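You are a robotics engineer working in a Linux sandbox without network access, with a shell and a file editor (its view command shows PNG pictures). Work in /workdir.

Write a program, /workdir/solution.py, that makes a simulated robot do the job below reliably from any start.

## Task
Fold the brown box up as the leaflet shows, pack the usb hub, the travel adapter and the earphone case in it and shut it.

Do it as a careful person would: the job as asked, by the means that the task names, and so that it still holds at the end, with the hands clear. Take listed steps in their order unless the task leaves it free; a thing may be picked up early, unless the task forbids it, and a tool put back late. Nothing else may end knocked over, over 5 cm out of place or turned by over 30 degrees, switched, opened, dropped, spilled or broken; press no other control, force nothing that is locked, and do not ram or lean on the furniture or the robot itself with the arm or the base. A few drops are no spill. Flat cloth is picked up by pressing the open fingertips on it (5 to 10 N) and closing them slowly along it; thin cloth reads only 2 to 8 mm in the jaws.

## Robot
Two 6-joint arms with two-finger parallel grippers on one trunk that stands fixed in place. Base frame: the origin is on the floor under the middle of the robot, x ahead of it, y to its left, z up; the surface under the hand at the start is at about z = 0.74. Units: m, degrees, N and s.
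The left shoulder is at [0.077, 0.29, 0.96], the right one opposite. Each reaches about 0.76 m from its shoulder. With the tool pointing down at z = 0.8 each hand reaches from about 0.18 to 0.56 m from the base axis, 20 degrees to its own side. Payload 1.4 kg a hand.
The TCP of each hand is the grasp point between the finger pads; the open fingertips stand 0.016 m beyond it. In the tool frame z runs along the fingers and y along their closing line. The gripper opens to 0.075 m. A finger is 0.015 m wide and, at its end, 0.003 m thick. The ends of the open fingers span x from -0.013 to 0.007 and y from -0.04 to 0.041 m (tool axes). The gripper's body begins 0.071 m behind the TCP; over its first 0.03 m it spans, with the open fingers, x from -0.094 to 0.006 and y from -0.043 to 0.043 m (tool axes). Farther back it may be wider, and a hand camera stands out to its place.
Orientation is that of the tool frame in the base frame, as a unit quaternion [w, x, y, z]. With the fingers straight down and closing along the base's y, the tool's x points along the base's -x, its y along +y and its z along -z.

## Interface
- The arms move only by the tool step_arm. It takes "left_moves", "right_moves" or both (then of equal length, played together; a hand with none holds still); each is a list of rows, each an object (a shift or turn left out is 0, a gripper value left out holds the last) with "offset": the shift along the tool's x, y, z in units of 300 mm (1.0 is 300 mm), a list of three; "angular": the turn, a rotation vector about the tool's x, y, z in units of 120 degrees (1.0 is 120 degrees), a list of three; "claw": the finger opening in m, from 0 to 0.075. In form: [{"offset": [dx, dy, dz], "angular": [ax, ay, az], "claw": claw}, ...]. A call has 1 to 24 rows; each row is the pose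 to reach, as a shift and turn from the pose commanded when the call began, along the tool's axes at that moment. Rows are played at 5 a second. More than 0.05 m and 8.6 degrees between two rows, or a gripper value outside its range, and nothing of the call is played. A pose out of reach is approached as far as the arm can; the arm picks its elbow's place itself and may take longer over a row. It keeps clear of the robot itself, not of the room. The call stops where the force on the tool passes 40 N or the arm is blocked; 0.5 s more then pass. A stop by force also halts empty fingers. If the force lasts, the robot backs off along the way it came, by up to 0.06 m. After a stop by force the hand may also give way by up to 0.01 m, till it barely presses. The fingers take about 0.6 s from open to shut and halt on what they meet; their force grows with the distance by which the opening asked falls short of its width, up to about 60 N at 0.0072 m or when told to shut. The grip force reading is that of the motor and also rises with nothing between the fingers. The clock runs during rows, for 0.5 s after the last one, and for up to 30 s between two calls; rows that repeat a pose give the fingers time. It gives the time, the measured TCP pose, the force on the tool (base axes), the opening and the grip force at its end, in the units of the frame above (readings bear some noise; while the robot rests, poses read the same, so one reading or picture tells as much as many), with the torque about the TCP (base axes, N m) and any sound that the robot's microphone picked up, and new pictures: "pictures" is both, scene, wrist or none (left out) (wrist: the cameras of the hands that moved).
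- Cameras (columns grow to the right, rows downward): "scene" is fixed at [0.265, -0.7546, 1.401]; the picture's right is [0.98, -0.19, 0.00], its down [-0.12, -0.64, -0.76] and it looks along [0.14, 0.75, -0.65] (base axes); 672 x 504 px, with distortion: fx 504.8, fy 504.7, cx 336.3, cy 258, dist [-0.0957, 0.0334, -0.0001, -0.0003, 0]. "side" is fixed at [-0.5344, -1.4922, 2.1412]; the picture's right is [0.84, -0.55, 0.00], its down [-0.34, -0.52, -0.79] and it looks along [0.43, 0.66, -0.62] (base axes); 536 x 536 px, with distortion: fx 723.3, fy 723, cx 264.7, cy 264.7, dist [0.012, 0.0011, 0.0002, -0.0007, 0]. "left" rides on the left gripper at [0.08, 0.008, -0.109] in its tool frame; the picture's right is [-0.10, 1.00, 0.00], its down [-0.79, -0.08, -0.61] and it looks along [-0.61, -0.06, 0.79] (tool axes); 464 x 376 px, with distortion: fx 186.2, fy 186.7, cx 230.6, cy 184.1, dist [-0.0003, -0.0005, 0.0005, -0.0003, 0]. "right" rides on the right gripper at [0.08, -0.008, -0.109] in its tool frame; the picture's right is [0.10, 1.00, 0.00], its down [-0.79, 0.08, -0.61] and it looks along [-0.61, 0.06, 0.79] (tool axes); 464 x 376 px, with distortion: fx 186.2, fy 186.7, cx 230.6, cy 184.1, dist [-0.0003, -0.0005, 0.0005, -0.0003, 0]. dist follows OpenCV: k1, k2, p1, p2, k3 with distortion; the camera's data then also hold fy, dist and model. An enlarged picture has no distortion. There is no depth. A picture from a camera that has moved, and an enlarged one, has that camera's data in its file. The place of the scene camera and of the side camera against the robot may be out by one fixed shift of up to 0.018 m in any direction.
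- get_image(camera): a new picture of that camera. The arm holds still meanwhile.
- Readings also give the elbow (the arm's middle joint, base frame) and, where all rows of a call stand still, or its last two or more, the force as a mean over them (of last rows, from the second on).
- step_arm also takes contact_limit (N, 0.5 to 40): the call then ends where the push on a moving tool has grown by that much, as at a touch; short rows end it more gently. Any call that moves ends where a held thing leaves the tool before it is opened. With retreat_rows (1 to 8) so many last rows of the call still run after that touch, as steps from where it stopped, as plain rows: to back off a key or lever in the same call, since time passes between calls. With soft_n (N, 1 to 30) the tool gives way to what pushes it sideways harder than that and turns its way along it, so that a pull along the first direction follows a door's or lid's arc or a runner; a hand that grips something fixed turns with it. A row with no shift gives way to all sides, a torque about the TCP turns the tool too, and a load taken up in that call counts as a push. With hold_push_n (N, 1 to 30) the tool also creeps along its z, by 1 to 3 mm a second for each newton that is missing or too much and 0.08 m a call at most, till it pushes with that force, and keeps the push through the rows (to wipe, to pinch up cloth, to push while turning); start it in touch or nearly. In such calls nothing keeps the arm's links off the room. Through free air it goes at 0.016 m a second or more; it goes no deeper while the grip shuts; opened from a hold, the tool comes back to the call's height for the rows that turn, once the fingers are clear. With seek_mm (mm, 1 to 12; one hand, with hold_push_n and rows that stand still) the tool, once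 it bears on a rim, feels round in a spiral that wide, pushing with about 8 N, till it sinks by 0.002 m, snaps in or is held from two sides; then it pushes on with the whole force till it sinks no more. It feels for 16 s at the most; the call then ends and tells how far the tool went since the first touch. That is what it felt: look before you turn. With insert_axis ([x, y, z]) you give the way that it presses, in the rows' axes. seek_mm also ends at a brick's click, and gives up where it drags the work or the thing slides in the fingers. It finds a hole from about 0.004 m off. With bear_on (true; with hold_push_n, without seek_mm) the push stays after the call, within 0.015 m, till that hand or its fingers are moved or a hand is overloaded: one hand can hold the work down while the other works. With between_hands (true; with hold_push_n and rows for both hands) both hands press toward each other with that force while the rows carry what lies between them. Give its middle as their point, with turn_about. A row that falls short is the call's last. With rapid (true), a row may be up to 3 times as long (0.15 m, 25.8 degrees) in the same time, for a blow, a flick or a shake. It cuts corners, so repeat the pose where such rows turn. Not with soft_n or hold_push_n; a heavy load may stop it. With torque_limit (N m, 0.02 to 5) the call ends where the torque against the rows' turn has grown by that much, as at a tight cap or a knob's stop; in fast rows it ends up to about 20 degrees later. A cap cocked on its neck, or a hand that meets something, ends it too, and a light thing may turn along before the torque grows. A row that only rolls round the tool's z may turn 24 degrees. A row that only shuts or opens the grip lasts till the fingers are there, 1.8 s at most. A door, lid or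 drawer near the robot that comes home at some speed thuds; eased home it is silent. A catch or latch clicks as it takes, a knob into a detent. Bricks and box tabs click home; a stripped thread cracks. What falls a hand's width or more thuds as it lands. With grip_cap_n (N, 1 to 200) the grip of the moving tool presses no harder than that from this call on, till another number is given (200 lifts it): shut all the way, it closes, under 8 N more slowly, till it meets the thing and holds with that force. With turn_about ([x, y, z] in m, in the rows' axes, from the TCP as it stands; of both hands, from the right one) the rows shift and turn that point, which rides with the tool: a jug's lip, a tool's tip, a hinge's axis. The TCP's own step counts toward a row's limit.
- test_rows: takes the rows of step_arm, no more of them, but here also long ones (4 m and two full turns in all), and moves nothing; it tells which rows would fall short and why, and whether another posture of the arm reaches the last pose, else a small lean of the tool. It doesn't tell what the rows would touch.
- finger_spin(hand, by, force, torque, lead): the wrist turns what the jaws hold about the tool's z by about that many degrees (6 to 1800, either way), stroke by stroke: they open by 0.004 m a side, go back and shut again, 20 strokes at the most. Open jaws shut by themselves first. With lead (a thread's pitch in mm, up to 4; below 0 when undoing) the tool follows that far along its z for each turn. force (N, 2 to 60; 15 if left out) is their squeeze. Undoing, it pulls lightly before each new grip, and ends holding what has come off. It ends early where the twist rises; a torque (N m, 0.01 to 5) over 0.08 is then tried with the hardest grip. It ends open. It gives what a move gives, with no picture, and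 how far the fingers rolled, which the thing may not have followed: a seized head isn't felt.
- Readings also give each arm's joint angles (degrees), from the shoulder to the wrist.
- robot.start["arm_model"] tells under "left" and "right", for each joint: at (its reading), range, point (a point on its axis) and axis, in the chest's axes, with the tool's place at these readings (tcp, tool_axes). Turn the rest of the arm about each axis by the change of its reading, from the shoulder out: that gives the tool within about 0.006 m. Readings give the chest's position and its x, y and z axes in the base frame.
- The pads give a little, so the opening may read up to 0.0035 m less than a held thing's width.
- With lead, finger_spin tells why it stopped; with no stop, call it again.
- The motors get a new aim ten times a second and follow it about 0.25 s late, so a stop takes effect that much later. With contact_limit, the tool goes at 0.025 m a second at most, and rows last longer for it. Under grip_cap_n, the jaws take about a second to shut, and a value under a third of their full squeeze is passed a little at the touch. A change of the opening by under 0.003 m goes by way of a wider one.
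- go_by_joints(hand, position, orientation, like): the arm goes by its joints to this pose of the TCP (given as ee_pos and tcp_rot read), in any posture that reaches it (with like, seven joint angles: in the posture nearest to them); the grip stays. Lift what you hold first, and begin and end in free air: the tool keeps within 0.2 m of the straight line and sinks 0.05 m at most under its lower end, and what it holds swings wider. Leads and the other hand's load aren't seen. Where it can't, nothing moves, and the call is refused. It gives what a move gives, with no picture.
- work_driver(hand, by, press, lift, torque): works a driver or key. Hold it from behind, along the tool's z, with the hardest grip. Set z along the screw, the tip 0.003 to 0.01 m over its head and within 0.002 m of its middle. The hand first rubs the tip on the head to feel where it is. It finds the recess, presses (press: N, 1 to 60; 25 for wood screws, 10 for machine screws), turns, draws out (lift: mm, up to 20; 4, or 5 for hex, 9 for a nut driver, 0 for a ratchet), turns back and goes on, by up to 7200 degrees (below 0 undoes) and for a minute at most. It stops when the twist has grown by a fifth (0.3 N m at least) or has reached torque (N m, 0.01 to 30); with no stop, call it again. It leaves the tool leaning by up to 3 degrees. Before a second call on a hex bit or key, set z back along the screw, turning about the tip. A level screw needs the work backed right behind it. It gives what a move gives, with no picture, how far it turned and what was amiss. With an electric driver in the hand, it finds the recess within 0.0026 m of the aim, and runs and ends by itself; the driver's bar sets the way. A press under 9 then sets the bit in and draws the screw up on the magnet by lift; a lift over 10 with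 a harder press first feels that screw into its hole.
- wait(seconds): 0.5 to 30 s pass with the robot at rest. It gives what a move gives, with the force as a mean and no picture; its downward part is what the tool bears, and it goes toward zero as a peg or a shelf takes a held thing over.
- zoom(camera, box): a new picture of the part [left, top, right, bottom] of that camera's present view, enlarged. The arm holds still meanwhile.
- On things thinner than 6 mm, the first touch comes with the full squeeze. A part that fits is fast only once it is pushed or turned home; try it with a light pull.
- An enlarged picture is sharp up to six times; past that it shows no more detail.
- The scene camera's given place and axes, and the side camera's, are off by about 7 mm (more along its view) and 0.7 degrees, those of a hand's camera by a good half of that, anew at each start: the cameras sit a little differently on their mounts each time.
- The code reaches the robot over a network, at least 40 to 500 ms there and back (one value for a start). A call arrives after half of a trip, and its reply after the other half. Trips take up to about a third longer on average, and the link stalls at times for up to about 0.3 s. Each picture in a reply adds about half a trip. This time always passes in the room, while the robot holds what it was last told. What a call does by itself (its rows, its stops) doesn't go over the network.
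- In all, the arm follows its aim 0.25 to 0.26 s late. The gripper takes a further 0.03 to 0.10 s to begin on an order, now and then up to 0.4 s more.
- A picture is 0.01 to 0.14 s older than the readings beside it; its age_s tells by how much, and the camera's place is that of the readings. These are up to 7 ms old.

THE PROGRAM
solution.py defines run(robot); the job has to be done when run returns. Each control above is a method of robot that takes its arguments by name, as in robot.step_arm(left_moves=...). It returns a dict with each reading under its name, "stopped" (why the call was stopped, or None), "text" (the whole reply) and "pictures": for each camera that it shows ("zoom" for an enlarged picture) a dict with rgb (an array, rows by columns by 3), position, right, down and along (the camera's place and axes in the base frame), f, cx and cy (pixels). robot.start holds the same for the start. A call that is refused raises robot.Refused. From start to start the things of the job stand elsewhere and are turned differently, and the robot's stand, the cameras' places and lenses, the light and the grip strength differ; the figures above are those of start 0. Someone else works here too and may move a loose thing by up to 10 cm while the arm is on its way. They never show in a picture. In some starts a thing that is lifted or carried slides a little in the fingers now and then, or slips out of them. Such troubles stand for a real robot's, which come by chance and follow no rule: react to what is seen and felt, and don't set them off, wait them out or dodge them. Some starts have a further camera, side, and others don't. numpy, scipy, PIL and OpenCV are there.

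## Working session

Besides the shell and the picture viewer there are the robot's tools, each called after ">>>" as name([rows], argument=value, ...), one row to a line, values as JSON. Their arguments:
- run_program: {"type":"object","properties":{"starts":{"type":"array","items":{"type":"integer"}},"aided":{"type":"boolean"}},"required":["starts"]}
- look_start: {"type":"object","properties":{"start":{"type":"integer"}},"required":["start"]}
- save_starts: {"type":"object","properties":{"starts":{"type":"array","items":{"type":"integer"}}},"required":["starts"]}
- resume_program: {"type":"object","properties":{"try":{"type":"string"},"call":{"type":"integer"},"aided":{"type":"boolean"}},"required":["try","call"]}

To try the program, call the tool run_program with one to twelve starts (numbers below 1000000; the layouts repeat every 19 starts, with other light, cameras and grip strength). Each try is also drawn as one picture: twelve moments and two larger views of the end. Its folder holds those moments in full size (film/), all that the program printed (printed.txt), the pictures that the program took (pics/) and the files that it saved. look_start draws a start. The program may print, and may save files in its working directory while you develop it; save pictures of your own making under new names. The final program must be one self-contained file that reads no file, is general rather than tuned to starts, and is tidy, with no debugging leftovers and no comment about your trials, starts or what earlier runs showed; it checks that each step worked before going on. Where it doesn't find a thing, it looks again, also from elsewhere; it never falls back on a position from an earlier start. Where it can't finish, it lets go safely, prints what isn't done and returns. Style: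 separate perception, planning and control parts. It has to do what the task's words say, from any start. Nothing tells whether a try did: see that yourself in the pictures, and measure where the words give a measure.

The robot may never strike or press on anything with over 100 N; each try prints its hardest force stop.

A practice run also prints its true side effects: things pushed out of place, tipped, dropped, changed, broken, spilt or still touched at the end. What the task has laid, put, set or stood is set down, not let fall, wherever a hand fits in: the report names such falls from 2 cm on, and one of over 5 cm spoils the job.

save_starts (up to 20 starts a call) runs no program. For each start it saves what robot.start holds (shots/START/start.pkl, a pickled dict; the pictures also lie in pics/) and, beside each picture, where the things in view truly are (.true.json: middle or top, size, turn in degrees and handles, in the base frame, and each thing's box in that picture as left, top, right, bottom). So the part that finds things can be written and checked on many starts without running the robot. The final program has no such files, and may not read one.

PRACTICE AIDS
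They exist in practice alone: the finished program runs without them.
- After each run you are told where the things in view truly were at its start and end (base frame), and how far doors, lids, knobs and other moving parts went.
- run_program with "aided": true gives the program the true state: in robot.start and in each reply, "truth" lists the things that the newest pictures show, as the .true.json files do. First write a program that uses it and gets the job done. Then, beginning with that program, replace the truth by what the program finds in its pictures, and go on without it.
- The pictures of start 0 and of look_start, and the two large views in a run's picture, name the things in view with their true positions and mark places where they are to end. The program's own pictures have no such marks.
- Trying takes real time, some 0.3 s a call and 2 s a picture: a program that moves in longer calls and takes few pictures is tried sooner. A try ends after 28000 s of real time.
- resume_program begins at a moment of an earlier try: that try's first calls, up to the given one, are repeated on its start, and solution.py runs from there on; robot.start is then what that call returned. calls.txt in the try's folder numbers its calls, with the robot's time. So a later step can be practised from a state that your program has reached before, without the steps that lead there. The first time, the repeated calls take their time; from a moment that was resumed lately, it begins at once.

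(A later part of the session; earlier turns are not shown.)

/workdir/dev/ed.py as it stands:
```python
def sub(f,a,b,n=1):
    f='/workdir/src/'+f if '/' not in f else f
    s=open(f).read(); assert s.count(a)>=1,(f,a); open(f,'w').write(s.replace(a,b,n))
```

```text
truly, at the end (base frame, m): brown box middle [0.379, 0.28, 0.742], turned -178.0 degrees; usb hub middle [0.511, 0.24, 0.752], turned -107.0 degrees; brown box inside top [0.379, 0.279, 0.743], turned -178.0 degrees; travel adapter middle [0.526, 0.134, 0.756], turned -147.0 degrees; earphone case middle [0.533, 0.007, 0.752], turned -94.0 degrees; brown box right back ear middle [0.277, 0.164, 0.741], turned to 0.0 degrees (shut 90.0, open 0.0); brown box back wall middle [0.384, 0.168, 0.742], turned to 0.0 degrees (shut 90.0, open 0.0); brown box right side middle [0.272, 0.276, 0.742], turned to 0.0 degrees (shut 90.0, open 0.0); brown box lid flap middle [0.392, -0.041, 0.742], turned to -0.0 degrees (shut 90.0, open 0.0); brown box right lid wing middle [0.292, 0.054, 0.741], turned to 0.0 degrees (shut 90.0, open 0.0); brown box lid middle [0.388, 0.061, 0.742], turned to -0.0 degrees (shut 90.0, open 0.0); brown box left back ear middle [0.491, 0.173, 0.741], turned to -0.0 degrees (shut 90.0, open 0.0); brown box left side middle [0.487, 0.285, 0.741], turned to -0.0 degrees (shut 90.0, open 0.0); brown box right front ear middle [0.268, 0.388, 0.742], turned to -0.0 degrees (shut 90.0, open 0.0); brown box front wall middle [0.375, 0.392, 0.742], turned to -0.0 degrees (shut 90.0, open 0.0); brown box left lid wing middle [0.485, 0.062, 0.742], turned to 0.0 degrees (shut 90.0, open 0.0)
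truly, parts that move: brown box right lid wing turns from 90 (shut) to 0 (open) degrees: 0 at the start, 0 to 0 on the way, 0 at the end; brown box lid flap turns from 90 (shut) to 0 (open) degrees: -0 at the start, -0 to -0 on the way, -0 at the end; brown box lid turns from 90 (shut) to 0 (open) degrees: -0 at the start, -0 to -0 on the way, -0 at the end; brown box right back ear turns from 90 (shut) to 0 (open) degrees: 0 at the start, 0 to 0 on the way, 0 at the end; brown box right side turns from 90 (shut) to 0 (open) degrees: 0 at the start, 0 to 0 on the way, 0 at the end; brown box right front ear turns from 90 (shut) to 0 (open) degrees: -0 at the start, -0 to -0 on the way, -0 at the end; brown box back wall turns from 90 (shut) to 0 (open) degrees: 0 at the start, 0 to 0 on the way, 0 at the end; brown box front wall turns from 90 (shut) to 0 (open) degrees: -0 at the start, -0 to -0 on the way, -0 at the end
FAILED find the things AttributeError("Can't get local object 'trace.<locals>.f'")
Traceback (most recent call last):
  File "/workdir/dev/exp.py", line 16, in run
    drive(robot,extra=extra)
    ~~~~~^^^^^^^^^^^^^^^^^^^
  File "/workdir/dev/harness.py", line 80, in drive
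    save(job,'end.pkl'); return job
    ~~~~^^^^^^^^^^^^^^^
  File "/workdir/dev/harness.py", line 59, in save
    r=job.robot; job.robot=job.arms.robot=None; job.n=r.n
                                                      ^^^
AttributeError: 'NoneType' object has no attribute 'n'

start 4: the program crashed; ended at 44 s after 25 calls; force stops 0; side effects: none; picture: runs/097_start4/film.png
truly, at the start (base frame, m): brown box middle [0.392, 0.022, 0.741], turned -174.0 degrees; usb hub middle [0.598, 0.122, 0.749], turned 83.0 degrees; brown box inside top [0.392, 0.02, 0.743], turned -174.0 degrees; travel adapter middle [0.613, -0.211, 0.754], turned 64.0 degrees; earphone case middle [0.594, -0.066, 0.752], turned -91.0 degrees; brown box right back ear middle [0.298, -0.101, 0.741], turned to 0.0 degrees (shut 90.0, open 0.0); brown box right lid wing middle [0.32, -0.21, 0.741], turned to 0.0 degrees (shut 90.0, open 0.0); brown box right front ear middle [0.273, 0.122, 0.741], turned to -0.0 degrees (shut 90.0, open 0.0); brown box back wall middle [0.405, -0.09, 0.741], turned to -0.0 degrees (shut 90.0, open 0.0); brown box lid middle [0.416, -0.196, 0.741], turned to 0.0 degrees (shut 90.0, open 0.0); brown box right side middle [0.286, 0.01, 0.741], turned to -0.0 degrees (shut 90.0, open 0.0); brown box front wall middle [0.38, 0.133, 0.741], turned to -0.0 degrees (shut 90.0, open 0.0); brown box wall top middle [0.377, 0.162, 0.741], turned to -0.0 degrees (shut 90.0, open 0.0); brown box inner wall middle [0.373, 0.19, 0.741], turned to -0.0 degrees (shut 90.0, open 0.0); brown box lid flap middle [0.428, -0.298, 0.741], turned to 0.0 degrees (shut 90.0, open 0.0); brown box left lid wing middle [0.513, -0.189, 0.741], turned to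 0.0 degrees (shut 90.0, open 0.0)
truly, at the end (base frame, m): brown box middle [0.392, 0.022, 0.741], turned -174.0 degrees; usb hub middle [0.598, 0.122, 0.749], turned 83.0 degrees; brown box inside top [0.392, 0.02, 0.743], turned -174.0 degrees; travel adapter middle [0.613, -0.211, 0.754], turned 64.0 degrees; earphone case middle [0.594, -0.066, 0.752], turned -91.0 degrees; brown box inner wall middle [0.373, 0.19, 0.741], turned to -0.0 degrees (shut 90.0, open 0.0); brown box lid middle [0.416, -0.196, 0.741], turned to 0.0 degrees (shut 90.0, open 0.0); brown box wall top middle [0.377, 0.162, 0.741], turned to -0.0 degrees (shut 90.0, open 0.0); brown box right lid wing middle [0.32, -0.21, 0.741], turned to 0.0 degrees (shut 90.0, open 0.0); brown box back wall middle [0.405, -0.09, 0.741], turned to -0.0 degrees (shut 90.0, open 0.0); brown box front wall middle [0.38, 0.133, 0.741], turned to -0.0 degrees (shut 90.0, open 0.0); brown box right front ear middle [0.273, 0.122, 0.741], turned to -0.0 degrees (shut 90.0, open 0.0); brown box right back ear middle [0.298, -0.101, 0.741], turned to 0.0 degrees (shut 90.0, open 0.0); brown box left lid wing middle [0.513, -0.189, 0.741], turned to 0.0 degrees (shut 90.0, open 0.0); brown box lid flap middle [0.428, -0.298, 0.741], turned to 0.0 degrees (shut 90.0, open 0.0); brown box left back ear middle [0.511, -0.078, 0.741], turned to 0.0 degrees (shut 90.0, open 0.0)
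truly, parts that move: brown box right back ear turns from 90 (shut) to 0 (open) degrees: 0 at the start, 0 to 0 on the way, 0 at the end; brown box right lid wing turns from 90 (shut) to 0 (open) degrees: 0 at the start, 0 to 0 on the way, 0 at the end; brown box right front ear turns from 90 (shut) to 0 (open) degrees: -0 at the start, -0 to -0 on the way, -0 at the end; brown box back wall turns from 90 (shut) to 0 (open) degrees: -0 at the start, -0 to -0 on the way, -0 at the end; brown box lid turns from 90 (shut) to 0 (open) degrees: 0 at the start, 0 to 0 on the way, 0 at the end; brown box right side turns from 90 (shut) to 0 (open) degrees: -0 at the start, -0 to -0 on the way, -0 at the end; brown box front wall turns from 90 (shut) to 0 (open) degrees: -0 at the start, -0 to -0 on the way, -0 at the end; brown box wall top turns from 90 (shut) to 0 (open) degrees: -0 at the start, -0 to -0 on the way, -0 at the end
FAILED find the things AttributeError("Can't get local object 'trace.<locals>.f'")
Traceback (most recent call last):
  File "/workdir/dev/exp.py", line 16, in run
    drive(robot,extra=extra)
    ~~~~~^^^^^^^^^^^^^^^^^^^
  File "/workdir/dev/harness.py", line 80, in drive
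    save(job,'end.pkl'); return job
    ~~~~^^^^^^^^^^^^^^^
  File "/workdir/dev/harness.py", line 59, in save
    r=job.robot; job.robot=job.arms.robot=None; job.n=r.n
                                                      ^^^
AttributeError: 'NoneType' object has no attribute 'n'

start 5: the program crashed; ended at 31 s after 25 calls; force stops 0; side effects: none; picture: runs/097_start5/film.png
truly, at the start (base frame, m): brown box middle [0.342, -0.063, 0.741], turned -152.0 degrees; usb hub middle [0.523, 0.181, 0.749], turned -92.0 degrees; brown box inside top [0.342, -0.064, 0.743], turned -152.0 degrees; travel adapter middle [0.542, 0.03, 0.754], turned -122.0 degrees; earphone case middle [0.532, -0.227, 0.755], turned -67.0 degrees; brown box back wall middle [0.394, -0.162, 0.741], turned to -0.0 degrees (shut 90.0, open 0.0); brown box inner wall middle [0.262, 0.087, 0.741], turned to 0.0 degrees (shut 90.0, open 0.0); brown box wall top middle [0.275, 0.062, 0.741], turned to -0.0 degrees (shut 90.0, open 0.0); brown box front wall middle [0.289, 0.037, 0.741], turned to -0.0 degrees (shut 90.0, open 0.0); brown box left front ear middle [0.383, 0.087, 0.741], turned to 0.0 degrees (shut 90.0, open 0.0); brown box right back ear middle [0.299, -0.211, 0.742], turned to 0.0 degrees (shut 90.0, open 0.0); brown box right side middle [0.247, -0.113, 0.742], turned to -0.0 degrees (shut 90.0, open 0.0); brown box lid middle [0.444, -0.256, 0.741], turned to 0.0 degrees (shut 90.0, open 0.0); brown box left back ear middle [0.488, -0.111, 0.741], turned to 0.0 degrees (shut 90.0, open 0.0); brown box right lid wing middle [0.361, -0.304, 0.741], turned to 0.0 degrees (shut 90.0, open 0.0); brown box right front ear middle [0.194, -0.013, 0.742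], turned to -0.0 degrees (shut 90.0, open 0.0)
truly, at the end (base frame, m): brown box middle [0.342, -0.063, 0.741], turned -152.0 degrees; usb hub middle [0.523, 0.181, 0.749], turned -92.0 degrees; brown box inside top [0.342, -0.064, 0.743], turned -152.0 degrees; travel adapter middle [0.542, 0.03, 0.754], turned -122.0 degrees; earphone case middle [0.532, -0.227, 0.755], turned -67.0 degrees; brown box back wall middle [0.394, -0.162, 0.741], turned to -0.0 degrees (shut 90.0, open 0.0); brown box right back ear middle [0.299, -0.211, 0.742], turned to 0.0 degrees (shut 90.0, open 0.0); brown box lid middle [0.444, -0.256, 0.741], turned to 0.0 degrees (shut 90.0, open 0.0); brown box left back ear middle [0.488, -0.111, 0.741], turned to 0.0 degrees (shut 90.0, open 0.0); brown box right lid wing middle [0.361, -0.304, 0.741], turned to 0.0 degrees (shut 90.0, open 0.0); brown box inner wall middle [0.262, 0.087, 0.741], turned to 0.0 degrees (shut 90.0, open 0.0); brown box left front ear middle [0.383, 0.087, 0.741], turned to 0.0 degrees (shut 90.0, open 0.0); brown box right side middle [0.247, -0.113, 0.742], turned to -0.0 degrees (shut 90.0, open 0.0); brown box wall top middle [0.275, 0.062, 0.741], turned to -0.0 degrees (shut 90.0, open 0.0); brown box left lid wing middle [0.531, -0.214, 0.741], turned to -0.0 degrees (shut 90.0, open 0.0); brown box front wall middle [0.289, 0.037, 0.741], turned to -0.0 degrees (shut 90.0, open 0.0)
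truly, parts that move: brown box back wall turns from 90 (shut) to 0 (open) degrees: -0 at the start, -0 to -0 on the way, -0 at the end; brown box inner wall turns from 90 (shut) to 0 (open) degrees: 0 at the start, 0 to 0 on the way, 0 at the end; brown box wall top turns from 90 (shut) to 0 (open) degrees: -0 at the start, -0 to -0 on the way, -0 at the end; brown box front wall turns from 90 (shut) to 0 (open) degrees: -0 at the start, -0 to -0 on the way, -0 at the end; brown box left front ear turns from 90 (shut) to 0 (open) degrees: 0 at the start, 0 to 0 on the way, 0 at the end; brown box right back ear turns from 90 (shut) to 0 (open) degrees: 0 at the start, 0 to 0 on the way, 0 at the end; brown box right side turns from 90 (shut) to 0 (open) degrees: -0 at the start, -0 to -0 on the way, -0 at the end; brown box lid turns from 90 (shut) to 0 (open) degrees: 0 at the start, 0 to 0 on the way, 0 at the end
FAILED find the things AttributeError("Can't get local object 'trace.<locals>.f'")
Traceback (most recent call last):
  File "/workdir/dev/exp.py", line 16, in run
    drive(robot,extra=extra)
    ~~~~~^^^^^^^^^^^^^^^^^^^
  File "/workdir/dev/harness.py", line 80, in drive
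    save(job,'end.pkl'); return job
    ~~~~^^^^^^^^^^^^^^^
  File "/workdir/dev/harness.py", line 59, in save
    r=job.robot; job.robot=job.arms.robot=None; job.n=r.n
                                                      ^^^
AttributeError: 'NoneType' object has no attribute 'n'

start 6: the program crashed; ended at 40 s after 25 calls; force stops 0; side effects: none; picture: runs/097_start6/film.png
truly, at the start (base frame, m): brown box middle [0.304, 0.0, 0.741], turned -157.0 degrees; usb hub middle [0.51, 0.148, 0.749], turned 61.0 degrees; brown box inside top [0.304, -0.001, 0.743], turned -157.0 degrees; travel adapter middle [0.516, 0.047, 0.754], turned 24.0 degrees; earphone case middle [0.594, -0.173, 0.752], turned 66.0 degrees; brown box left front ear middle [0.359, 0.145, 0.741], turned to -0.0 degrees (shut 90.0, open 0.0); brown box back wall middle [0.347, -0.103, 0.741], turned to -0.0 degrees (shut 90.0, open 0.0); brown box right back ear middle [0.248, -0.144, 0.741], turned to 0.0 degrees (shut 90.0, open 0.0); brown box lid middle [0.388, -0.202, 0.741], turned to 0.0 degrees (shut 90.0, open 0.0); brown box wall top middle [0.249, 0.13, 0.741], turned to -0.0 degrees (shut 90.0, open 0.0); brown box front wall middle [0.26, 0.104, 0.741], turned to -0.0 degrees (shut 90.0, open 0.0); brown box right lid wing middle [0.3, -0.242, 0.741], turned to 0.0 degrees (shut 90.0, open 0.0); brown box inner wall middle [0.238, 0.157, 0.741], turned to 0.0 degrees (shut 90.0, open 0.0); brown box right side middle [0.205, -0.041, 0.741], turned to -0.0 degrees (shut 90.0, open 0.0); brown box left side middle [0.402, 0.042, 0.741], turned to -0.0 degrees (shut 90.0, open 0.0); brown box left back ear middle [0.445, -0.061, 0.741], turned to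 0.0 degrees (shut 90.0, open 0.0)
truly, at the end (base frame, m): brown box middle [0.304, 0.0, 0.741], turned -157.0 degrees; usb hub middle [0.51, 0.148, 0.749], turned 61.0 degrees; brown box inside top [0.304, -0.001, 0.743], turned -157.0 degrees; travel adapter middle [0.516, 0.047, 0.754], turned 24.0 degrees; earphone case middle [0.594, -0.173, 0.752], turned 66.0 degrees; brown box lid middle [0.388, -0.202, 0.741], turned to 0.0 degrees (shut 90.0, open 0.0); brown box left front ear middle [0.359, 0.145, 0.741], turned to -0.0 degrees (shut 90.0, open 0.0); brown box back wall middle [0.347, -0.103, 0.741], turned to -0.0 degrees (shut 90.0, open 0.0); brown box inner wall middle [0.238, 0.157, 0.741], turned to 0.0 degrees (shut 90.0, open 0.0); brown box left lid wing middle [0.479, -0.168, 0.741], turned to 0.0 degrees (shut 90.0, open 0.0); brown box wall top middle [0.249, 0.13, 0.741], turned to -0.0 degrees (shut 90.0, open 0.0); brown box right lid wing middle [0.3, -0.242, 0.741], turned to 0.0 degrees (shut 90.0, open 0.0); brown box front wall middle [0.26, 0.104, 0.741], turned to -0.0 degrees (shut 90.0, open 0.0); brown box left back ear middle [0.445, -0.061, 0.741], turned to 0.0 degrees (shut 90.0, open 0.0); brown box right back ear middle [0.248, -0.144, 0.741], turned to 0.0 degrees (shut 90.0, open 0.0); brown box lid flap middle [0.428, -0.296, 0.741], turned to 0.0 degrees (shut 90.0, open 0.0)
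truly, parts that move: brown box left front ear turns from 90 (shut) to 0 (open) degrees: -0 at the start, -0 to -0 on the way, -0 at the end; brown box back wall turns from 90 (shut) to 0 (open) degrees: -0 at the start, -0 to -0 on the way, -0 at the end; brown box right back ear turns from 90 (shut) to 0 (open) degrees: 0 at the start, 0 to 0 on the way, 0 at the end; brown box lid turns from 90 (shut) to 0 (open) degrees: 0 at the start, 0 to 0 on the way, 0 at the end; brown box wall top turns from 90 (shut) to 0 (open) degrees: -0 at the start, -0 to -0 on the way, -0 at the end; brown box front wall turns from 90 (shut) to 0 (open) degrees: -0 at the start, -0 to -0 on the way, -0 at the end; brown box right lid wing turns from 90 (shut) to 0 (open) degrees: 0 at the start, 0 to 0 on the way, 0 at the end; brown box inner wall turns from 90 (shut) to 0 (open) degrees: 0 at the start, 0 to 0 on the way, 0 at the end
FAILED find the things AttributeError("Can't get local object 'trace.<locals>.f'")
Traceback (most recent call last):
  File "/workdir/dev/exp.py", line 16, in run
    drive(robot,extra=extra)
    ~~~~~^^^^^^^^^^^^^^^^^^^
  File "/workdir/dev/harness.py", line 80, in drive
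    save(job,'end.pkl'); return job
    ~~~~^^^^^^^^^^^^^^^
  File "/workdir/dev/harness.py", line 59, in save
    r=job.robot; job.robot=job.arms.robot=None; job.n=r.n
                                                      ^^^
AttributeError: 'NoneType' object has no attribute 'n'

start 7: the program crashed; ended at 36 s after 25 calls; force stops 0; side effects: none; picture: runs/097_start7/film.png
truly, at the start (base frame, m): brown box middle [0.366, 0.018, 0.741], turned 166.0 degrees; usb hub middle [0.527, 0.242, 0.749], turned 126.0 degrees; brown box inside top [0.365, 0.016, 0.743], turned 166.0 degrees; travel adapter middle [0.53, -0.091, 0.754], turned -51.0 degrees; earphone case middle [0.533, -0.241, 0.752], turned -70.0 degrees; brown box back wall middle [0.338, -0.091, 0.741], turned to -0.0 degrees (shut 90.0, open 0.0); brown box lid middle [0.311, -0.195, 0.741], turned to 0.0 degrees (shut 90.0, open 0.0); brown box right back ear middle [0.235, -0.064, 0.741], turned to 0.0 degrees (shut 90.0, open 0.0); brown box right lid wing middle [0.217, -0.174, 0.741], turned to 0.0 degrees (shut 90.0, open 0.0); brown box right front ear middle [0.29, 0.153, 0.741], turned to -0.0 degrees (shut 90.0, open 0.0); brown box left back ear middle [0.442, -0.117, 0.741], turned to 0.0 degrees (shut 90.0, open 0.0); brown box left lid wing middle [0.404, -0.222, 0.741], turned to 0.0 degrees (shut 90.0, open 0.0); brown box front wall middle [0.394, 0.127, 0.741], turned to -0.0 degrees (shut 90.0, open 0.0); brown box wall top middle [0.401, 0.155, 0.741], turned to -0.0 degrees (shut 90.0, open 0.0); brown box right side middle [0.262, 0.044, 0.741], turned to -0.0 degrees (shut 90.0, open 0.0); brown box inner wall middle [0.408, 0.182, 0.741],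 turned to -0.0 degrees (shut 90.0, open 0.0)
truly, at the end (base frame, m): brown box middle [0.366, 0.018, 0.741], turned 166.0 degrees; usb hub middle [0.527, 0.242, 0.749], turned 126.0 degrees; brown box inside top [0.365, 0.016, 0.743], turned 166.0 degrees; travel adapter middle [0.53, -0.091, 0.754], turned -51.0 degrees; earphone case middle [0.533, -0.241, 0.752], turned -70.0 degrees; brown box left lid wing middle [0.404, -0.222, 0.741], turned to 0.0 degrees (shut 90.0, open 0.0); brown box right front ear middle [0.29, 0.153, 0.741], turned to -0.0 degrees (shut 90.0, open 0.0); brown box lid middle [0.311, -0.195, 0.741], turned to 0.0 degrees (shut 90.0, open 0.0); brown box left back ear middle [0.442, -0.117, 0.741], turned to 0.0 degrees (shut 90.0, open 0.0); brown box back wall middle [0.338, -0.091, 0.741], turned to -0.0 degrees (shut 90.0, open 0.0); brown box inner wall middle [0.408, 0.182, 0.741], turned to -0.0 degrees (shut 90.0, open 0.0); brown box wall top middle [0.401, 0.155, 0.741], turned to -0.0 degrees (shut 90.0, open 0.0); brown box front wall middle [0.394, 0.127, 0.741], turned to -0.0 degrees (shut 90.0, open 0.0); brown box lid flap middle [0.286, -0.294, 0.741], turned to 0.0 degrees (shut 90.0, open 0.0); brown box right lid wing middle [0.217, -0.174, 0.741], turned to 0.0 degrees (shut 90.0, open 0.0); brown box right side middle [0.262, 0.044, 0.741], turned to -0.0 degrees (shut 90.0, open 0.0)
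truly, parts that move: brown box back wall turns from 90 (shut) to 0 (open) degrees: -0 at the start, -0 to -0 on the way, -0 at the end; brown box lid turns from 90 (shut) to 0 (open) degrees: 0 at the start, 0 to 0 on the way, 0 at the end; brown box right back ear turns from 90 (shut) to 0 (open) degrees: 0 at the start, 0 to 0 on the way, 0 at the end; brown box right lid wing turns from 90 (shut) to 0 (open) degrees: 0 at the start, 0 to 0 on the way, 0 at the end; brown box right front ear turns from 90 (shut) to 0 (open) degrees: -0 at the start, -0 to -0 on the way, -0 at the end; brown box left back ear turns from 90 (shut) to 0 (open) degrees: 0 at the start, 0 to 0 on the way, 0 at the end; brown box left lid wing turns from 90 (shut) to 0 (open) degrees: 0 at the start, 0 to 0 on the way, 0 at the end; brown box front wall turns from 90 (shut) to 0 (open) degrees: -0 at the start, -0 to -0 on the way, -0 at the end
FAILED find the things AttributeError("Can't get local object 'trace.<locals>.f'")
Traceback (most recent call last):
  File "/workdir/dev/exp.py", line 16, in run
    drive(robot,extra=extra)
    ~~~~~^^^^^^^^^^^^^^^^^^^
  File "/workdir/dev/harness.py", line 80, in drive
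    save(job,'end.pkl'); return job
    ~~~~^^^^^^^^^^^^^^^
  File "/workdir/dev/harness.py", line 59, in save
    r=job.robot; job.robot=job.arms.robot=None; job.n=r.n
                                                      ^^^
AttributeError: 'NoneType' object has no attribute 'n'

start 9: the program crashed; ended at 30 s after 25 calls; force stops 0; side effects: none; picture: runs/097_start9/film.png
truly, at the start (base frame, m): brown box middle [0.309, 0.004, 0.741], turned 147.0 degrees; usb hub middle [0.525, 0.104, 0.749], turned -177.0 degrees; brown box inside top [0.308, 0.003, 0.743], turned 147.0 degrees; travel adapter middle [0.509, -0.044, 0.754], turned 167.0 degrees; earphone case middle [0.454, -0.265, 0.752], turned 38.0 degrees; brown box left back ear middle [0.337, -0.148, 0.741], turned to 0.0 degrees (shut 90.0, open 0.0); brown box right front ear middle [0.281, 0.157, 0.741], turned to -0.0 degrees (shut 90.0, open 0.0); brown box front wall middle [0.371, 0.098, 0.741], turned to -0.0 degrees (shut 90.0, open 0.0); brown box wall top middle [0.387, 0.122, 0.741], turned to -0.0 degrees (shut 90.0, open 0.0); brown box inner wall middle [0.402, 0.146, 0.741], turned to -0.0 degrees (shut 90.0, open 0.0); brown box right side middle [0.22, 0.063, 0.741], turned to -0.0 degrees (shut 90.0, open 0.0); brown box left side middle [0.399, -0.055, 0.741], turned to -0.0 degrees (shut 90.0, open 0.0); brown box left lid wing middle [0.268, -0.235, 0.741], turned to 0.0 degrees (shut 90.0, open 0.0); brown box back wall middle [0.248, -0.09, 0.741], turned to -0.0 degrees (shut 90.0, open 0.0); brown box lid middle [0.189, -0.179, 0.741], turned to -0.0 degrees (shut 90.0, open 0.0); brown box left front ear middle [0.46, 0.039, 0.741], turned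 to -0.0 degrees (shut 90.0, open 0.0)
truly, at the end (base frame, m): brown box middle [0.309, 0.004, 0.741], turned 147.0 degrees; usb hub middle [0.525, 0.104, 0.749], turned -177.0 degrees; brown box inside top [0.308, 0.003, 0.743], turned 147.0 degrees; travel adapter middle [0.509, -0.044, 0.754], turned 167.0 degrees; earphone case middle [0.454, -0.265, 0.752], turned 38.0 degrees; brown box left back ear middle [0.337, -0.148, 0.741], turned to 0.0 degrees (shut 90.0, open 0.0); brown box right front ear middle [0.281, 0.157, 0.741], turned to -0.0 degrees (shut 90.0, open 0.0); brown box inner wall middle [0.402, 0.146, 0.741], turned to -0.0 degrees (shut 90.0, open 0.0); brown box wall top middle [0.387, 0.122, 0.741], turned to -0.0 degrees (shut 90.0, open 0.0); brown box front wall middle [0.371, 0.098, 0.741], turned to -0.0 degrees (shut 90.0, open 0.0); brown box left side middle [0.399, -0.055, 0.741], turned to -0.0 degrees (shut 90.0, open 0.0); brown box left lid wing middle [0.268, -0.235, 0.741], turned to 0.0 degrees (shut 90.0, open 0.0); brown box back wall middle [0.248, -0.09, 0.741], turned to -0.0 degrees (shut 90.0, open 0.0); brown box right side middle [0.22, 0.063, 0.741], turned to -0.0 degrees (shut 90.0, open 0.0); brown box lid middle [0.189, -0.179, 0.741], turned to -0.0 degrees (shut 90.0, open 0.0); brown box left front ear middle [0.46, 0.039, 0.741], turned to -0.0 degrees (shut 90.0, open 0.0)
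truly, parts that move: brown box left back ear turns from 90 (shut) to 0 (open) degrees: 0 at the start, 0 to 0 on the way, 0 at the end; brown box right front ear turns from 90 (shut) to 0 (open) degrees: -0 at the start, -0 to -0 on the way, -0 at the end; brown box front wall turns from 90 (shut) to 0 (open) degrees: -0 at the start, -0 to -0 on the way, -0 at the end; brown box wall top turns from 90 (shut) to 0 (open) degrees: -0 at the start, -0 to -0 on the way, -0 at the end; brown box inner wall turns from 90 (shut) to 0 (open) degrees: -0 at the start, -0 to -0 on the way, -0 at the end; brown box right side turns from 90 (shut) to 0 (open) degrees: -0 at the start, -0 to -0 on the way, -0 at the end; brown box left side turns from 90 (shut) to 0 (open) degrees: -0 at the start, -0 to -0 on the way, -0 at the end; brown box left lid wing turns from 90 (shut) to 0 (open) degrees: 0 at the start, 0 to 0 on the way, 0 at the end
FAILED find the things AttributeError("Can't get local object 'trace.<locals>.f'")
Traceback (most recent call last):
  File "/workdir/dev/exp.py", line 16, in run
    drive(robot,extra=extra)
    ~~~~~^^^^^^^^^^^^^^^^^^^
  File "/workdir/dev/harness.py", line 80, in drive
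    save(job,'end.pkl'); return job
    ~~~~^^^^^^^^^^^^^^^
  File "/workdir/dev/harness.py", line 59, in save
    r=job.robot; job.robot=job.arms.robot=None; job.n=r.n
                                                      ^^^
AttributeError: 'NoneType' object has no attribute 'n'

start 10: the program crashed; ended at 165 s after 99 calls; force stops 0; side effects: none; picture: runs/097_start10/film.png
truly, at the start (base frame, m): brown box middle [0.4, 0.048, 0.741], turned -162.0 degrees; usb hub middle [0.598, 0.205, 0.749], turned 95.0 degrees; brown box inside top [0.401, 0.046, 0.743], turned -162.0 degrees; travel adapter middle [0.577, 0.111, 0.754], turned 100.0 degrees; earphone case middle [0.59, -0.058, 0.754], turned -165.0 degrees; brown box inner wall middle [0.349, 0.21, 0.742], turned to -0.0 degrees (shut 90.0, open 0.0); brown box wall top middle [0.357, 0.182, 0.742], turned to -0.0 degrees (shut 90.0, open 0.0); brown box right side middle [0.298, 0.015, 0.741], turned to 0.0 degrees (shut 90.0, open 0.0); brown box right back ear middle [0.333, -0.091, 0.741], turned to 0.0 degrees (shut 90.0, open 0.0); brown box front wall middle [0.366, 0.155, 0.742], turned to -0.0 degrees (shut 90.0, open 0.0); brown box right front ear middle [0.264, 0.122, 0.741], turned to -0.0 degrees (shut 90.0, open 0.0); brown box left front ear middle [0.468, 0.188, 0.741], turned to 0.0 degrees (shut 90.0, open 0.0); brown box back wall middle [0.435, -0.059, 0.741], turned to -0.0 degrees (shut 90.0, open 0.0); brown box right lid wing middle [0.376, -0.193, 0.741], turned to 0.0 degrees (shut 90.0, open 0.0); brown box lid middle [0.467, -0.161, 0.741], turned to 0.0 degrees (shut 90.0, open 0.0); brown box left side middle [0.502, 0.081, 0.741], turned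 to -0.0 degrees (shut 90.0, open 0.0)
truly, at the end (base frame, m): brown box middle [0.4, 0.048, 0.741], turned -162.0 degrees; usb hub middle [0.598, 0.205, 0.749], turned 95.0 degrees; brown box inside top [0.401, 0.046, 0.743], turned -162.0 degrees; travel adapter middle [0.577, 0.111, 0.754], turned 100.0 degrees; earphone case middle [0.59, -0.058, 0.754], turned -165.0 degrees; brown box right lid wing middle [0.376, -0.193, 0.741], turned to 0.0 degrees (shut 90.0, open 0.0); brown box inner wall middle [0.349, 0.21, 0.742], turned to -0.0 degrees (shut 90.0, open 0.0); brown box wall top middle [0.357, 0.182, 0.742], turned to -0.0 degrees (shut 90.0, open 0.0); brown box front wall middle [0.366, 0.155, 0.742], turned to -0.0 degrees (shut 90.0, open 0.0); brown box lid middle [0.467, -0.161, 0.741], turned to 0.0 degrees (shut 90.0, open 0.0); brown box right back ear middle [0.333, -0.091, 0.741], turned to 0.0 degrees (shut 90.0, open 0.0); brown box right front ear middle [0.264, 0.122, 0.741], turned to -0.0 degrees (shut 90.0, open 0.0); brown box back wall middle [0.435, -0.059, 0.741], turned to -0.0 degrees (shut 90.0, open 0.0); brown box lid flap middle [0.499, -0.258, 0.741], turned to 0.0 degrees (shut 90.0, open 0.0); brown box left front ear middle [0.468, 0.188, 0.741], turned to 0.0 degrees (shut 90.0, open 0.0); brown box left lid wing middle [0.561, -0.134, 0.741], turned to -0.0 degrees (shut 90.0, open 0.0)
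truly, parts that move: brown box inner wall turns from 90 (shut) to 0 (open) degrees: -0 at the start, -0 to -0 on the way, -0 at the end; brown box wall top turns from 90 (shut) to 0 (open) degrees: -0 at the start, -0 to -0 on the way, -0 at the end; brown box right side turns from 90 (shut) to 0 (open) degrees: 0 at the start, 0 to 0 on the way, 0 at the end; brown box right back ear turns from 90 (shut) to 0 (open) degrees: 0 at the start, 0 to 0 on the way, 0 at the end; brown box front wall turns from 90 (shut) to 0 (open) degrees: -0 at the start, -0 to -0 on the way, -0 at the end; brown box right front ear turns from 90 (shut) to 0 (open) degrees: -0 at the start, -0 to -0 on the way, -0 at the end; brown box left front ear turns from 90 (shut) to 0 (open) degrees: 0 at the start, 0 to 0 on the way, 0 at the end; brown box back wall turns from 90 (shut) to 0 (open) degrees: -0 at the start, -0 to -0 on the way, -0 at the end
FAILED find the things AttributeError("Can't get local object 'trace.<locals>.f'")
Traceback (most recent call last):
  File "/workdir/dev/exp.py", line 16, in run
    drive(robot,extra=extra)
    ~~~~~^^^^^^^^^^^^^^^^^^^
  File "/workdir/dev/harness.py", line 80, in drive
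    save(job,'end.pkl'); return job
    ~~~~^^^^^^^^^^^^^^^
  File "/workdir/dev/harness.py", line 59, in save
    r=job.robot; job.robot=job.arms.robot=None; job.n=r.n
                                                      ^^^
AttributeError: 'NoneType' object has no attribute 'n'

start 12: the program crashed; ended at 34 s after 25 calls; force stops 0; side effects: none; picture: runs/097_start12/film.png
truly, at the start (base frame, m): brown box middle [0.355, 0.055, 0.741], turned 169.0 degrees; usb hub middle [0.532, 0.189, 0.749], turned 80.0 degrees; brown box inside top [0.355, 0.054, 0.743], turned 169.0 degrees; travel adapter middle [0.547, -0.201, 0.754], turned -66.0 degrees; earphone case middle [0.515, 0.053, 0.754], turned -49.0 degrees; brown box front wall middle [0.377, 0.166, 0.741], turned to 0.0 degrees (shut 90.0, open 0.0); brown box back wall middle [0.334, -0.055, 0.741], turned to -0.0 degrees (shut 90.0, open 0.0); brown box wall top middle [0.383, 0.194, 0.741], turned to 0.0 degrees (shut 90.0, open 0.0); brown box inner wall middle [0.388, 0.222, 0.741], turned to 0.0 degrees (shut 90.0, open 0.0); brown box lid middle [0.313, -0.16, 0.741], turned to -0.0 degrees (shut 90.0, open 0.0); brown box right front ear middle [0.272, 0.186, 0.741], turned to 0.0 degrees (shut 90.0, open 0.0); brown box right back ear middle [0.229, -0.034, 0.741], turned to 0.0 degrees (shut 90.0, open 0.0); brown box left back ear middle [0.439, -0.075, 0.742], turned to 0.0 degrees (shut 90.0, open 0.0); brown box right lid wing middle [0.218, -0.144, 0.741], turned to 0.0 degrees (shut 90.0, open 0.0); brown box left lid wing middle [0.408, -0.182, 0.741], turned to 0.0 degrees (shut 90.0, open 0.0); brown box left front ear middle [0.482, 0.145, 0.742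], turned to 0.0 degrees (shut 90.0, open 0.0)
truly, at the end (base frame, m): brown box middle [0.355, 0.055, 0.741], turned 169.0 degrees; usb hub middle [0.532, 0.189, 0.749], turned 80.0 degrees; brown box inside top [0.355, 0.054, 0.743], turned 169.0 degrees; travel adapter middle [0.547, -0.201, 0.754], turned -66.0 degrees; earphone case middle [0.515, 0.053, 0.754], turned -49.0 degrees; brown box left lid wing middle [0.408, -0.182, 0.741], turned to 0.0 degrees (shut 90.0, open 0.0); brown box right front ear middle [0.272, 0.186, 0.741], turned to 0.0 degrees (shut 90.0, open 0.0); brown box wall top middle [0.383, 0.194, 0.741], turned to 0.0 degrees (shut 90.0, open 0.0); brown box front wall middle [0.377, 0.166, 0.741], turned to 0.0 degrees (shut 90.0, open 0.0); brown box lid middle [0.313, -0.16, 0.741], turned to -0.0 degrees (shut 90.0, open 0.0); brown box inner wall middle [0.388, 0.222, 0.741], turned to 0.0 degrees (shut 90.0, open 0.0); brown box left back ear middle [0.439, -0.075, 0.742], turned to 0.0 degrees (shut 90.0, open 0.0); brown box back wall middle [0.334, -0.055, 0.741], turned to -0.0 degrees (shut 90.0, open 0.0); brown box lid flap middle [0.293, -0.26, 0.741], turned to 0.0 degrees (shut 90.0, open 0.0); brown box right side middle [0.25, 0.076, 0.741], turned to 0.0 degrees (shut 90.0, open 0.0); brown box right lid wing middle [0.218, -0.144, 0.741], turned to 0.0 degrees (shut 90.0, open 0.0)
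truly, parts that move: brown box front wall turns from 90 (shut) to 0 (open) degrees: 0 at the start, 0 to 0 on the way, 0 at the end; brown box back wall turns from 90 (shut) to 0 (open) degrees: -0 at the start, -0 to -0 on the way, -0 at the end; brown box wall top turns from 90 (shut) to 0 (open) degrees: 0 at the start, 0 to 0 on the way, 0 at the end; brown box inner wall turns from 90 (shut) to 0 (open) degrees: 0 at the start, 0 to 0 on the way, 0 at the end; brown box lid turns from 90 (shut) to 0 (open) degrees: -0 at the start, -0 to -0 on the way, -0 at the end; brown box right front ear turns from 90 (shut) to 0 (open) degrees: 0 at the start, 0 to 0 on the way, 0 at the end; brown box right back ear turns from 90 (shut) to 0 (open) degrees: 0 at the start, 0 to 0 on the way, 0 at the end; brown box left back ear turns from 90 (shut) to 0 (open) degrees: 0 at the start, 0 to 0 on the way, 0 at the end
FAILED find the things AttributeError("Can't get local object 'trace.<locals>.f'")
Traceback (most recent call last):
  File "/workdir/dev/exp.py", line 16, in run
    drive(robot,extra=extra)
    ~~~~~^^^^^^^^^^^^^^^^^^^
  File "/workdir/dev/harness.py", line 80, in drive
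    save(job,'end.pkl'); return job
    ~~~~^^^^^^^^^^^^^^^
  File "/workdir/dev/harness.py", line 59, in save
    r=job.robot; job.robot=job.arms.robot=None; job.n=r.n
                                                      ^^^
AttributeError: 'NoneType' object has no attribute 'n'

start 13: the program crashed; ended at 33 s after 25 calls; force stops 0; side effects: none; picture: runs/097_start13/film.png
truly, at the start (base frame, m): brown box middle [0.303, 0.1, 0.741], turned -158.0 degrees; usb hub middle [0.482, 0.266, 0.749], turned 13.0 degrees; brown box inside top [0.304, 0.099, 0.743], turned -158.0 degrees; travel adapter middle [0.514, 0.019, 0.754], turned -86.0 degrees; earphone case middle [0.524, -0.258, 0.752], turned 42.0 degrees; brown box right back ear middle [0.246, -0.043, 0.741], turned to 0.0 degrees (shut 90.0, open 0.0); brown box front wall middle [0.261, 0.204, 0.741], turned to -0.0 degrees (shut 90.0, open 0.0); brown box wall top middle [0.25, 0.231, 0.741], turned to -0.0 degrees (shut 90.0, open 0.0); brown box right lid wing middle [0.297, -0.142, 0.741], turned to 0.0 degrees (shut 90.0, open 0.0); brown box inner wall middle [0.239, 0.257, 0.741], turned to -0.0 degrees (shut 90.0, open 0.0); brown box left front ear middle [0.359, 0.245, 0.741], turned to -0.0 degrees (shut 90.0, open 0.0); brown box left side middle [0.402, 0.141, 0.741], turned to -0.0 degrees (shut 90.0, open 0.0); brown box back wall middle [0.345, -0.004, 0.741], turned to -0.0 degrees (shut 90.0, open 0.0); brown box right front ear middle [0.161, 0.164, 0.741], turned to -0.0 degrees (shut 90.0, open 0.0); brown box lid middle [0.386, -0.103, 0.741], turned to 0.0 degrees (shut 90.0, open 0.0); brown box right side middle [0.204, 0.06, 0.741], turned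 to -0.0 degrees (shut 90.0, open 0.0)
truly, at the end (base frame, m): brown box middle [0.303, 0.1, 0.741], turned -158.0 degrees; usb hub middle [0.482, 0.266, 0.749], turned 13.0 degrees; brown box inside top [0.304, 0.099, 0.743], turned -158.0 degrees; travel adapter middle [0.514, 0.019, 0.754], turned -86.0 degrees; earphone case middle [0.524, -0.258, 0.752], turned 42.0 degrees; brown box left front ear middle [0.359, 0.245, 0.741], turned to -0.0 degrees (shut 90.0, open 0.0); brown box front wall middle [0.261, 0.204, 0.741], turned to -0.0 degrees (shut 90.0, open 0.0); brown box lid flap middle [0.425, -0.197, 0.741], turned to 0.0 degrees (shut 90.0, open 0.0); brown box lid middle [0.386, -0.103, 0.741], turned to 0.0 degrees (shut 90.0, open 0.0); brown box wall top middle [0.25, 0.231, 0.741], turned to -0.0 degrees (shut 90.0, open 0.0); brown box right lid wing middle [0.297, -0.142, 0.741], turned to 0.0 degrees (shut 90.0, open 0.0); brown box inner wall middle [0.239, 0.257, 0.741], turned to -0.0 degrees (shut 90.0, open 0.0); brown box left side middle [0.402, 0.141, 0.741], turned to -0.0 degrees (shut 90.0, open 0.0); brown box left lid wing middle [0.477, -0.069, 0.741], turned to 0.0 degrees (shut 90.0, open 0.0); brown box right front ear middle [0.161, 0.164, 0.741], turned to -0.0 degrees (shut 90.0, open 0.0); brown box back wall middle [0.345, -0.004, 0.741], turned to -0.0 degrees (shut 90.0, open 0.0)
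truly, parts that move: brown box right back ear turns from 90 (shut) to 0 (open) degrees: 0 at the start, 0 to 0 on the way, 0 at the end; brown box front wall turns from 90 (shut) to 0 (open) degrees: -0 at the start, -0 to -0 on the way, -0 at the end; brown box wall top turns from 90 (shut) to 0 (open) degrees: -0 at the start, -0 to -0 on the way, -0 at the end; brown box right lid wing turns from 90 (shut) to 0 (open) degrees: 0 at the start, 0 to 0 on the way, 0 at the end; brown box inner wall turns from 90 (shut) to 0 (open) degrees: -0 at the start, -0 to -0 on the way, -0 at the end; brown box left front ear turns from 90 (shut) to 0 (open) degrees: -0 at the start, -0 to -0 on the way, -0 at the end; brown box left side turns from 90 (shut) to 0 (open) degrees: -0 at the start, -0 to -0 on the way, -0 at the end; brown box back wall turns from 90 (shut) to 0 (open) degrees: -0 at the start, -0 to -0 on the way, -0 at the end
FAILED find the things AttributeError("Can't get local object 'trace.<locals>.f'")
Traceback (most recent call last):
  File "/workdir/dev/exp.py", line 16, in run
    drive(robot,extra=extra)
    ~~~~~^^^^^^^^^^^^^^^^^^^
  File "/workdir/dev/harness.py", line 80, in drive
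    save(job,'end.pkl'); return job
    ~~~~^^^^^^^^^^^^^^^
  File "/workdir/dev/harness.py", line 59, in save
    r=job.robot; job.robot=job.arms.robot=None; job.n=r.n
                                                      ^^^
AttributeError: 'NoneType' object has no attribute 'n'

start 14: the program crashed; ended at 36 s after 25 calls; force stops 0; side effects: none; picture: runs/097_start14/film.png
truly, at the start (base frame, m): brown box middle [0.381, 0.022, 0.742], turned -162.0 degrees; usb hub middle [0.549, -0.068, 0.752], turned 108.0 degrees; brown box inside top [0.381, 0.02, 0.743], turned -162.0 degrees; travel adapter middle [0.558, -0.278, 0.756], turned -99.0 degrees; earphone case middle [0.489, -0.25, 0.755], turned 83.0 degrees; lattice grid middle [0.362, -0.545, 0.749], turned 0.0 degrees; brown box right front ear middle [0.244, 0.095, 0.742], turned to -0.0 degrees (shut 90.0, open 0.0); brown box right side middle [0.279, -0.012, 0.742], turned to -0.0 degrees (shut 90.0, open 0.0); brown box front wall middle [0.345, 0.128, 0.742], turned to -0.0 degrees (shut 90.0, open 0.0); brown box wall top middle [0.336, 0.156, 0.742], turned to -0.0 degrees (shut 90.0, open 0.0); brown box inner wall middle [0.327, 0.183, 0.742], turned to -0.0 degrees (shut 90.0, open 0.0); brown box right back ear middle [0.315, -0.118, 0.741], turned to 0.0 degrees (shut 90.0, open 0.0); brown box left front ear middle [0.447, 0.163, 0.741], turned to 0.0 degrees (shut 90.0, open 0.0); brown box left side middle [0.482, 0.056, 0.741], turned to -0.0 degrees (shut 90.0, open 0.0); brown box back wall middle [0.416, -0.085, 0.741], turned to -0.0 degrees (shut 90.0, open 0.0); brown box right lid wing middle [0.359, -0.22, 0.741], turned to 0.0 degrees (shut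 90.0, open 0.0)
truly, at the end (base frame, m): brown box middle [0.381, 0.022, 0.742], turned -162.0 degrees; usb hub middle [0.549, -0.068, 0.752], turned 108.0 degrees; brown box inside top [0.381, 0.02, 0.743], turned -162.0 degrees; travel adapter middle [0.558, -0.278, 0.756], turned -99.0 degrees; earphone case middle [0.489, -0.25, 0.755], turned 83.0 degrees; brown box inner wall middle [0.327, 0.183, 0.742], turned to -0.0 degrees (shut 90.0, open 0.0); brown box right lid wing middle [0.359, -0.22, 0.741], turned to 0.0 degrees (shut 90.0, open 0.0); brown box wall top middle [0.336, 0.156, 0.742], turned to -0.0 degrees (shut 90.0, open 0.0); brown box lid middle [0.45, -0.186, 0.741], turned to -0.0 degrees (shut 90.0, open 0.0); brown box right back ear middle [0.315, -0.118, 0.741], turned to 0.0 degrees (shut 90.0, open 0.0); brown box front wall middle [0.345, 0.128, 0.742], turned to -0.0 degrees (shut 90.0, open 0.0); brown box back wall middle [0.416, -0.085, 0.741], turned to -0.0 degrees (shut 90.0, open 0.0); brown box left front ear middle [0.447, 0.163, 0.741], turned to 0.0 degrees (shut 90.0, open 0.0); brown box right front ear middle [0.244, 0.095, 0.742], turned to -0.0 degrees (shut 90.0, open 0.0); brown box lid flap middle [0.483, -0.283, 0.741], turned to -0.0 degrees (shut 90.0, open 0.0); brown box left lid wing middle [0.543, -0.159, 0.741], turned to 0.0 degrees (shut 90.0, open 0.0)
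truly, parts that move: brown box right front ear turns from 90 (shut) to 0 (open) degrees: -0 at the start, -0 to -0 on the way, -0 at the end; brown box right side turns from 90 (shut) to 0 (open) degrees: -0 at the start, -0 to -0 on the way, -0 at the end; brown box front wall turns from 90 (shut) to 0 (open) degrees: -0 at the start, -0 to -0 on the way, -0 at the end; brown box wall top turns from 90 (shut) to 0 (open) degrees: -0 at the start, -0 to -0 on the way, -0 at the end; brown box inner wall turns from 90 (shut) to 0 (open) degrees: -0 at the start, -0 to -0 on the way, -0 at the end; brown box right back ear turns from 90 (shut) to 0 (open) degrees: 0 at the start, 0 to 0 on the way, 0 at the end; brown box left front ear turns from 90 (shut) to 0 (open) degrees: 0 at the start, 0 to 0 on the way, 0 at the end; brown box left side turns from 90 (shut) to 0 (open) degrees: -0 at the start, -0 to -0 on the way, -0 at the end
FAILED find the things AttributeError("Can't get local object 'trace.<locals>.f'")
Traceback (most recent call last):
  File "/workdir/dev/exp.py", line 16, in run
    drive(robot,extra=extra)
    ~~~~~^^^^^^^^^^^^^^^^^^^
  File "/workdir/dev/harness.py", line 80, in drive
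    save(job,'end.pkl'); return job
    ~~~~^^^^^^^^^^^^^^^
  File "/workdir/dev/harness.py", line 59, in save
    r=job.robot; job.robot=job.arms.robot=None; job.n=r.n
                                                      ^^^
AttributeError: 'NoneType' object has no attribute 'n'
```

```bash
cd /workdir/dev; python - <<'EOF'
from ed import sub
f='/workdir/dev/harness.py'
sub(f,"""    r=job.robot; job.robot=job.arms.robot=None; job.n=r.n
    pickle.dump(job,open(name,'wb')); job.robot=job.arms.robot=r""","""    r=job.robot; job.robot=job.arms.robot=None; job.n=r.n; hook=job.arms.__dict__.pop('follow',None)
    try: pickle.dump(job,open(name,'wb'))
    finally:
        job.robot=job.arms.robot=r
        if hook: job.arms.follow=hook""")
EOF
cut -c1-250 ../runs/097_start10/log.txt | head; ls ../runs/097_start10/pics | head -40 | tr '\n' ' '; for s in 0 1 3 4 5 6 7 9 12 13 14; do grep station ../runs/097_start$s/log.txt | cut -c1-220; done; cat mos.py; cat ../runs/097_start10/pics/004_left.json | head -c 600
```

```text
[0 0] VARIANT 10 [(45, 6, 9), (52, 18, 9), (52, 8, 12), (45, 20, 6)]
[0 0] STEP 0 find the things real 0 cpu 0
[71 117]  LET GO  line 1385, in survey <-  line 1805, in attempt <- Traceback (most recent call last): sol.Trouble: the blank or an item isn't to be seen
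[99 164]  station [388.  50.   0.] 399 42 17.0 (400 48 18) usb [598.2 195.6  93.5] (598 205 95 z9) tra [577.7 101.5 100.8] (577 111 100 z14) ear [587.9 -64.6  17. ] (590 -58 -165 z14)
[99 164] FAILED Traceback (most recent call last):
  File "/workdir/dev/harness.py", line 74, in drive
    save(job,'at_%d.pkl'%r.n)
    ~~~~^^^^^^^^^^^^^^^^^^^^^
  File "/workdir/dev/harness.py", line 60, in save
    pickle.dump(job,open(name,'wb')); job.robot=job.arms.robot=r
000_left.json 000_left.png 000_right.json 000_right.png 000_scene.json 000_scene.png 000_side.json 000_side.png 004_left.json 004_left.png 005_right.json 005_right.png 008_left.json 008_left.png 009_right.json 009_right.png 011_left.json 011_left.png 012_right.json 012_right.png 015_left.json 015_left.png 016_right.json 016_right.png 018_left.json 018_left.png 019_right.json 019_right.png 023_left.json 023_left.png 024_right.json 024_right.png 028_left.json 028_left.png 029_right.json 029_right.png 032_left.json 032_left.png 033_right.json 033_right.png [25 33]  station [388.  20.   0.] 351 -37 -6.1 (357 -37 -6) usb [571.7 138.1 147.5] (577 141 -31 z9) tra [543.7 -27.1 104.2] (551 -27 99 z14) ear [ 541.8 -165.1   84. ] (551 -166 84 z12)
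[25 37]  station [388.  30.   0.] 349 -90 4.8 (357 -96 5) usb [541.6  60.   99.5] (551 55 100 z9) tra [573.9 186.1 114. ] (583 181 -69 z14) ear [ 548.8 -265.9   -4.8] (557 -272 179 z12)
[25 32]  station [388.  60.   0.] 373 283 2.8 (379 280 2) usb [501.4 243.6  74.5] (511 240 -107 z12) tra [520.9 138.7  30. ] (526 134 -147 z16) ear [527.9  13.4  86.5] (533 7 -94 z12)
[25 42]  station [388.  50.   0.] 383 27 7.1 (392 22 6) usb [587.2 130.3  83. ] (598 122 83 z9) tra [ 605.6 -202.2   65.2] (613 -211 64 z14) ear [584.3 -56.4  90. ] (594 -66 -91 z12)
[25 30]  station [388.  50.   0.] 337 -63 27.8 (342 -63 28) usb [518.6 178.2  86.5] (523 181 -92 z9) tra [537.4  28.4  57.5] (542 30 -122 z14) ear [ 525.1 -228.1  114. ] (532 -227 -67 z15)
[25 39]  station [388.  50.   0.] 299 -1 22.6 (304 0 23) usb [504.6 146.4  60. ] (510 148 61 z9) tra [510.6  45.6  32.5] (516 47 24 z14) ear [ 586.7 -171.9   64.8] (594 -173 66 z12)
[25 35]  station [388.  50.   0.] 360 15 -14.9 (366 18 -14) usb [520.6 236.9 127. ] (527 242 126 z9) tra [521. -93. 126.] (530 -91 -51 z14) ear [ 523.3 -244.2  109. ] (533 -241 -70 z12)
[25 30]  station [388.  50.   0.] 307 4 -33.4 (309 4 -33) usb [521.9 101.7   2.5] (525 104 -177 z9) tra [504.8 -45.4 165.5] (509 -44 167 z14) ear [ 448.6 -263.7   37.2] (454 -265 38 z12)
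[25 33]  station [388.  50.   0.] 352 54 -11.1 (355 55 -11) usb [526.5 187.   75.5] (532 189 80 z9) tra [ 542.  -200.7  117.5] (547 -201 -66 z14) ear [510.7  50.5 132. ] (515 53 -49 z14)
[25 33]  station [388.  50.   0.] 293 100 22.4 (303 100 22) usb [469.  265.2  12. ] (482 266 13 z9) tra [503.   20.   92.5] (514 19 -86 z14) ear [ 514.3 -254.6   41. ] (524 -258 42 z12)
[25 36]  station [388.  20.   0.] 371 21 18.4 (381 22 18) usb [537.3 -67.6 103.2] (549 -68 108 z12) tra [ 548.3 -275.7   93. ] (558 -278 -99 z16) ear [ 479.4 -248.7   84. ] (489 -250 83 z15)
import sys,cv2,numpy as np
def mos(files,cols=3,crop=None,scale=1,out='/workdir/pics/m.png',gain=True):
    ims=[]
    for f in files:
        im=cv2.imread(f) if isinstance(f,str) else f
        if crop: im=im[crop[1]:crop[3],crop[0]:crop[2]]
        if gain and isinstance(f,str): im=(255*np.clip(im/np.percentile(im,99),0,1)**0.7).astype(np.uint8)
        ims.append(cv2.resize(im,None,fx=scale,fy=scale,interpolation=cv2.INTER_CUBIC))
    while len(ims)%cols: ims.append(ims[0]*0)
    cv2.imwrite(out,np.vstack([np.hstack(ims[i:i+cols]) for i in range(0,len(ims),cols)]))
{"position": [0.2159, 0.1796, 1.0787], "right": [0.0999, 0.995, 0.0026], "down": [0.7821, -0.0802, 0.618], "along": [0.6151, -0.0597, -0.7862], "f": 186.2, "cx": 230.6, "cy": 184.1, "fy": 186.7, "dist": [-0.0003, -0.0005, 0.0005, -0.0003, 0], "model": "radial", "age_s": 0.037}
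```

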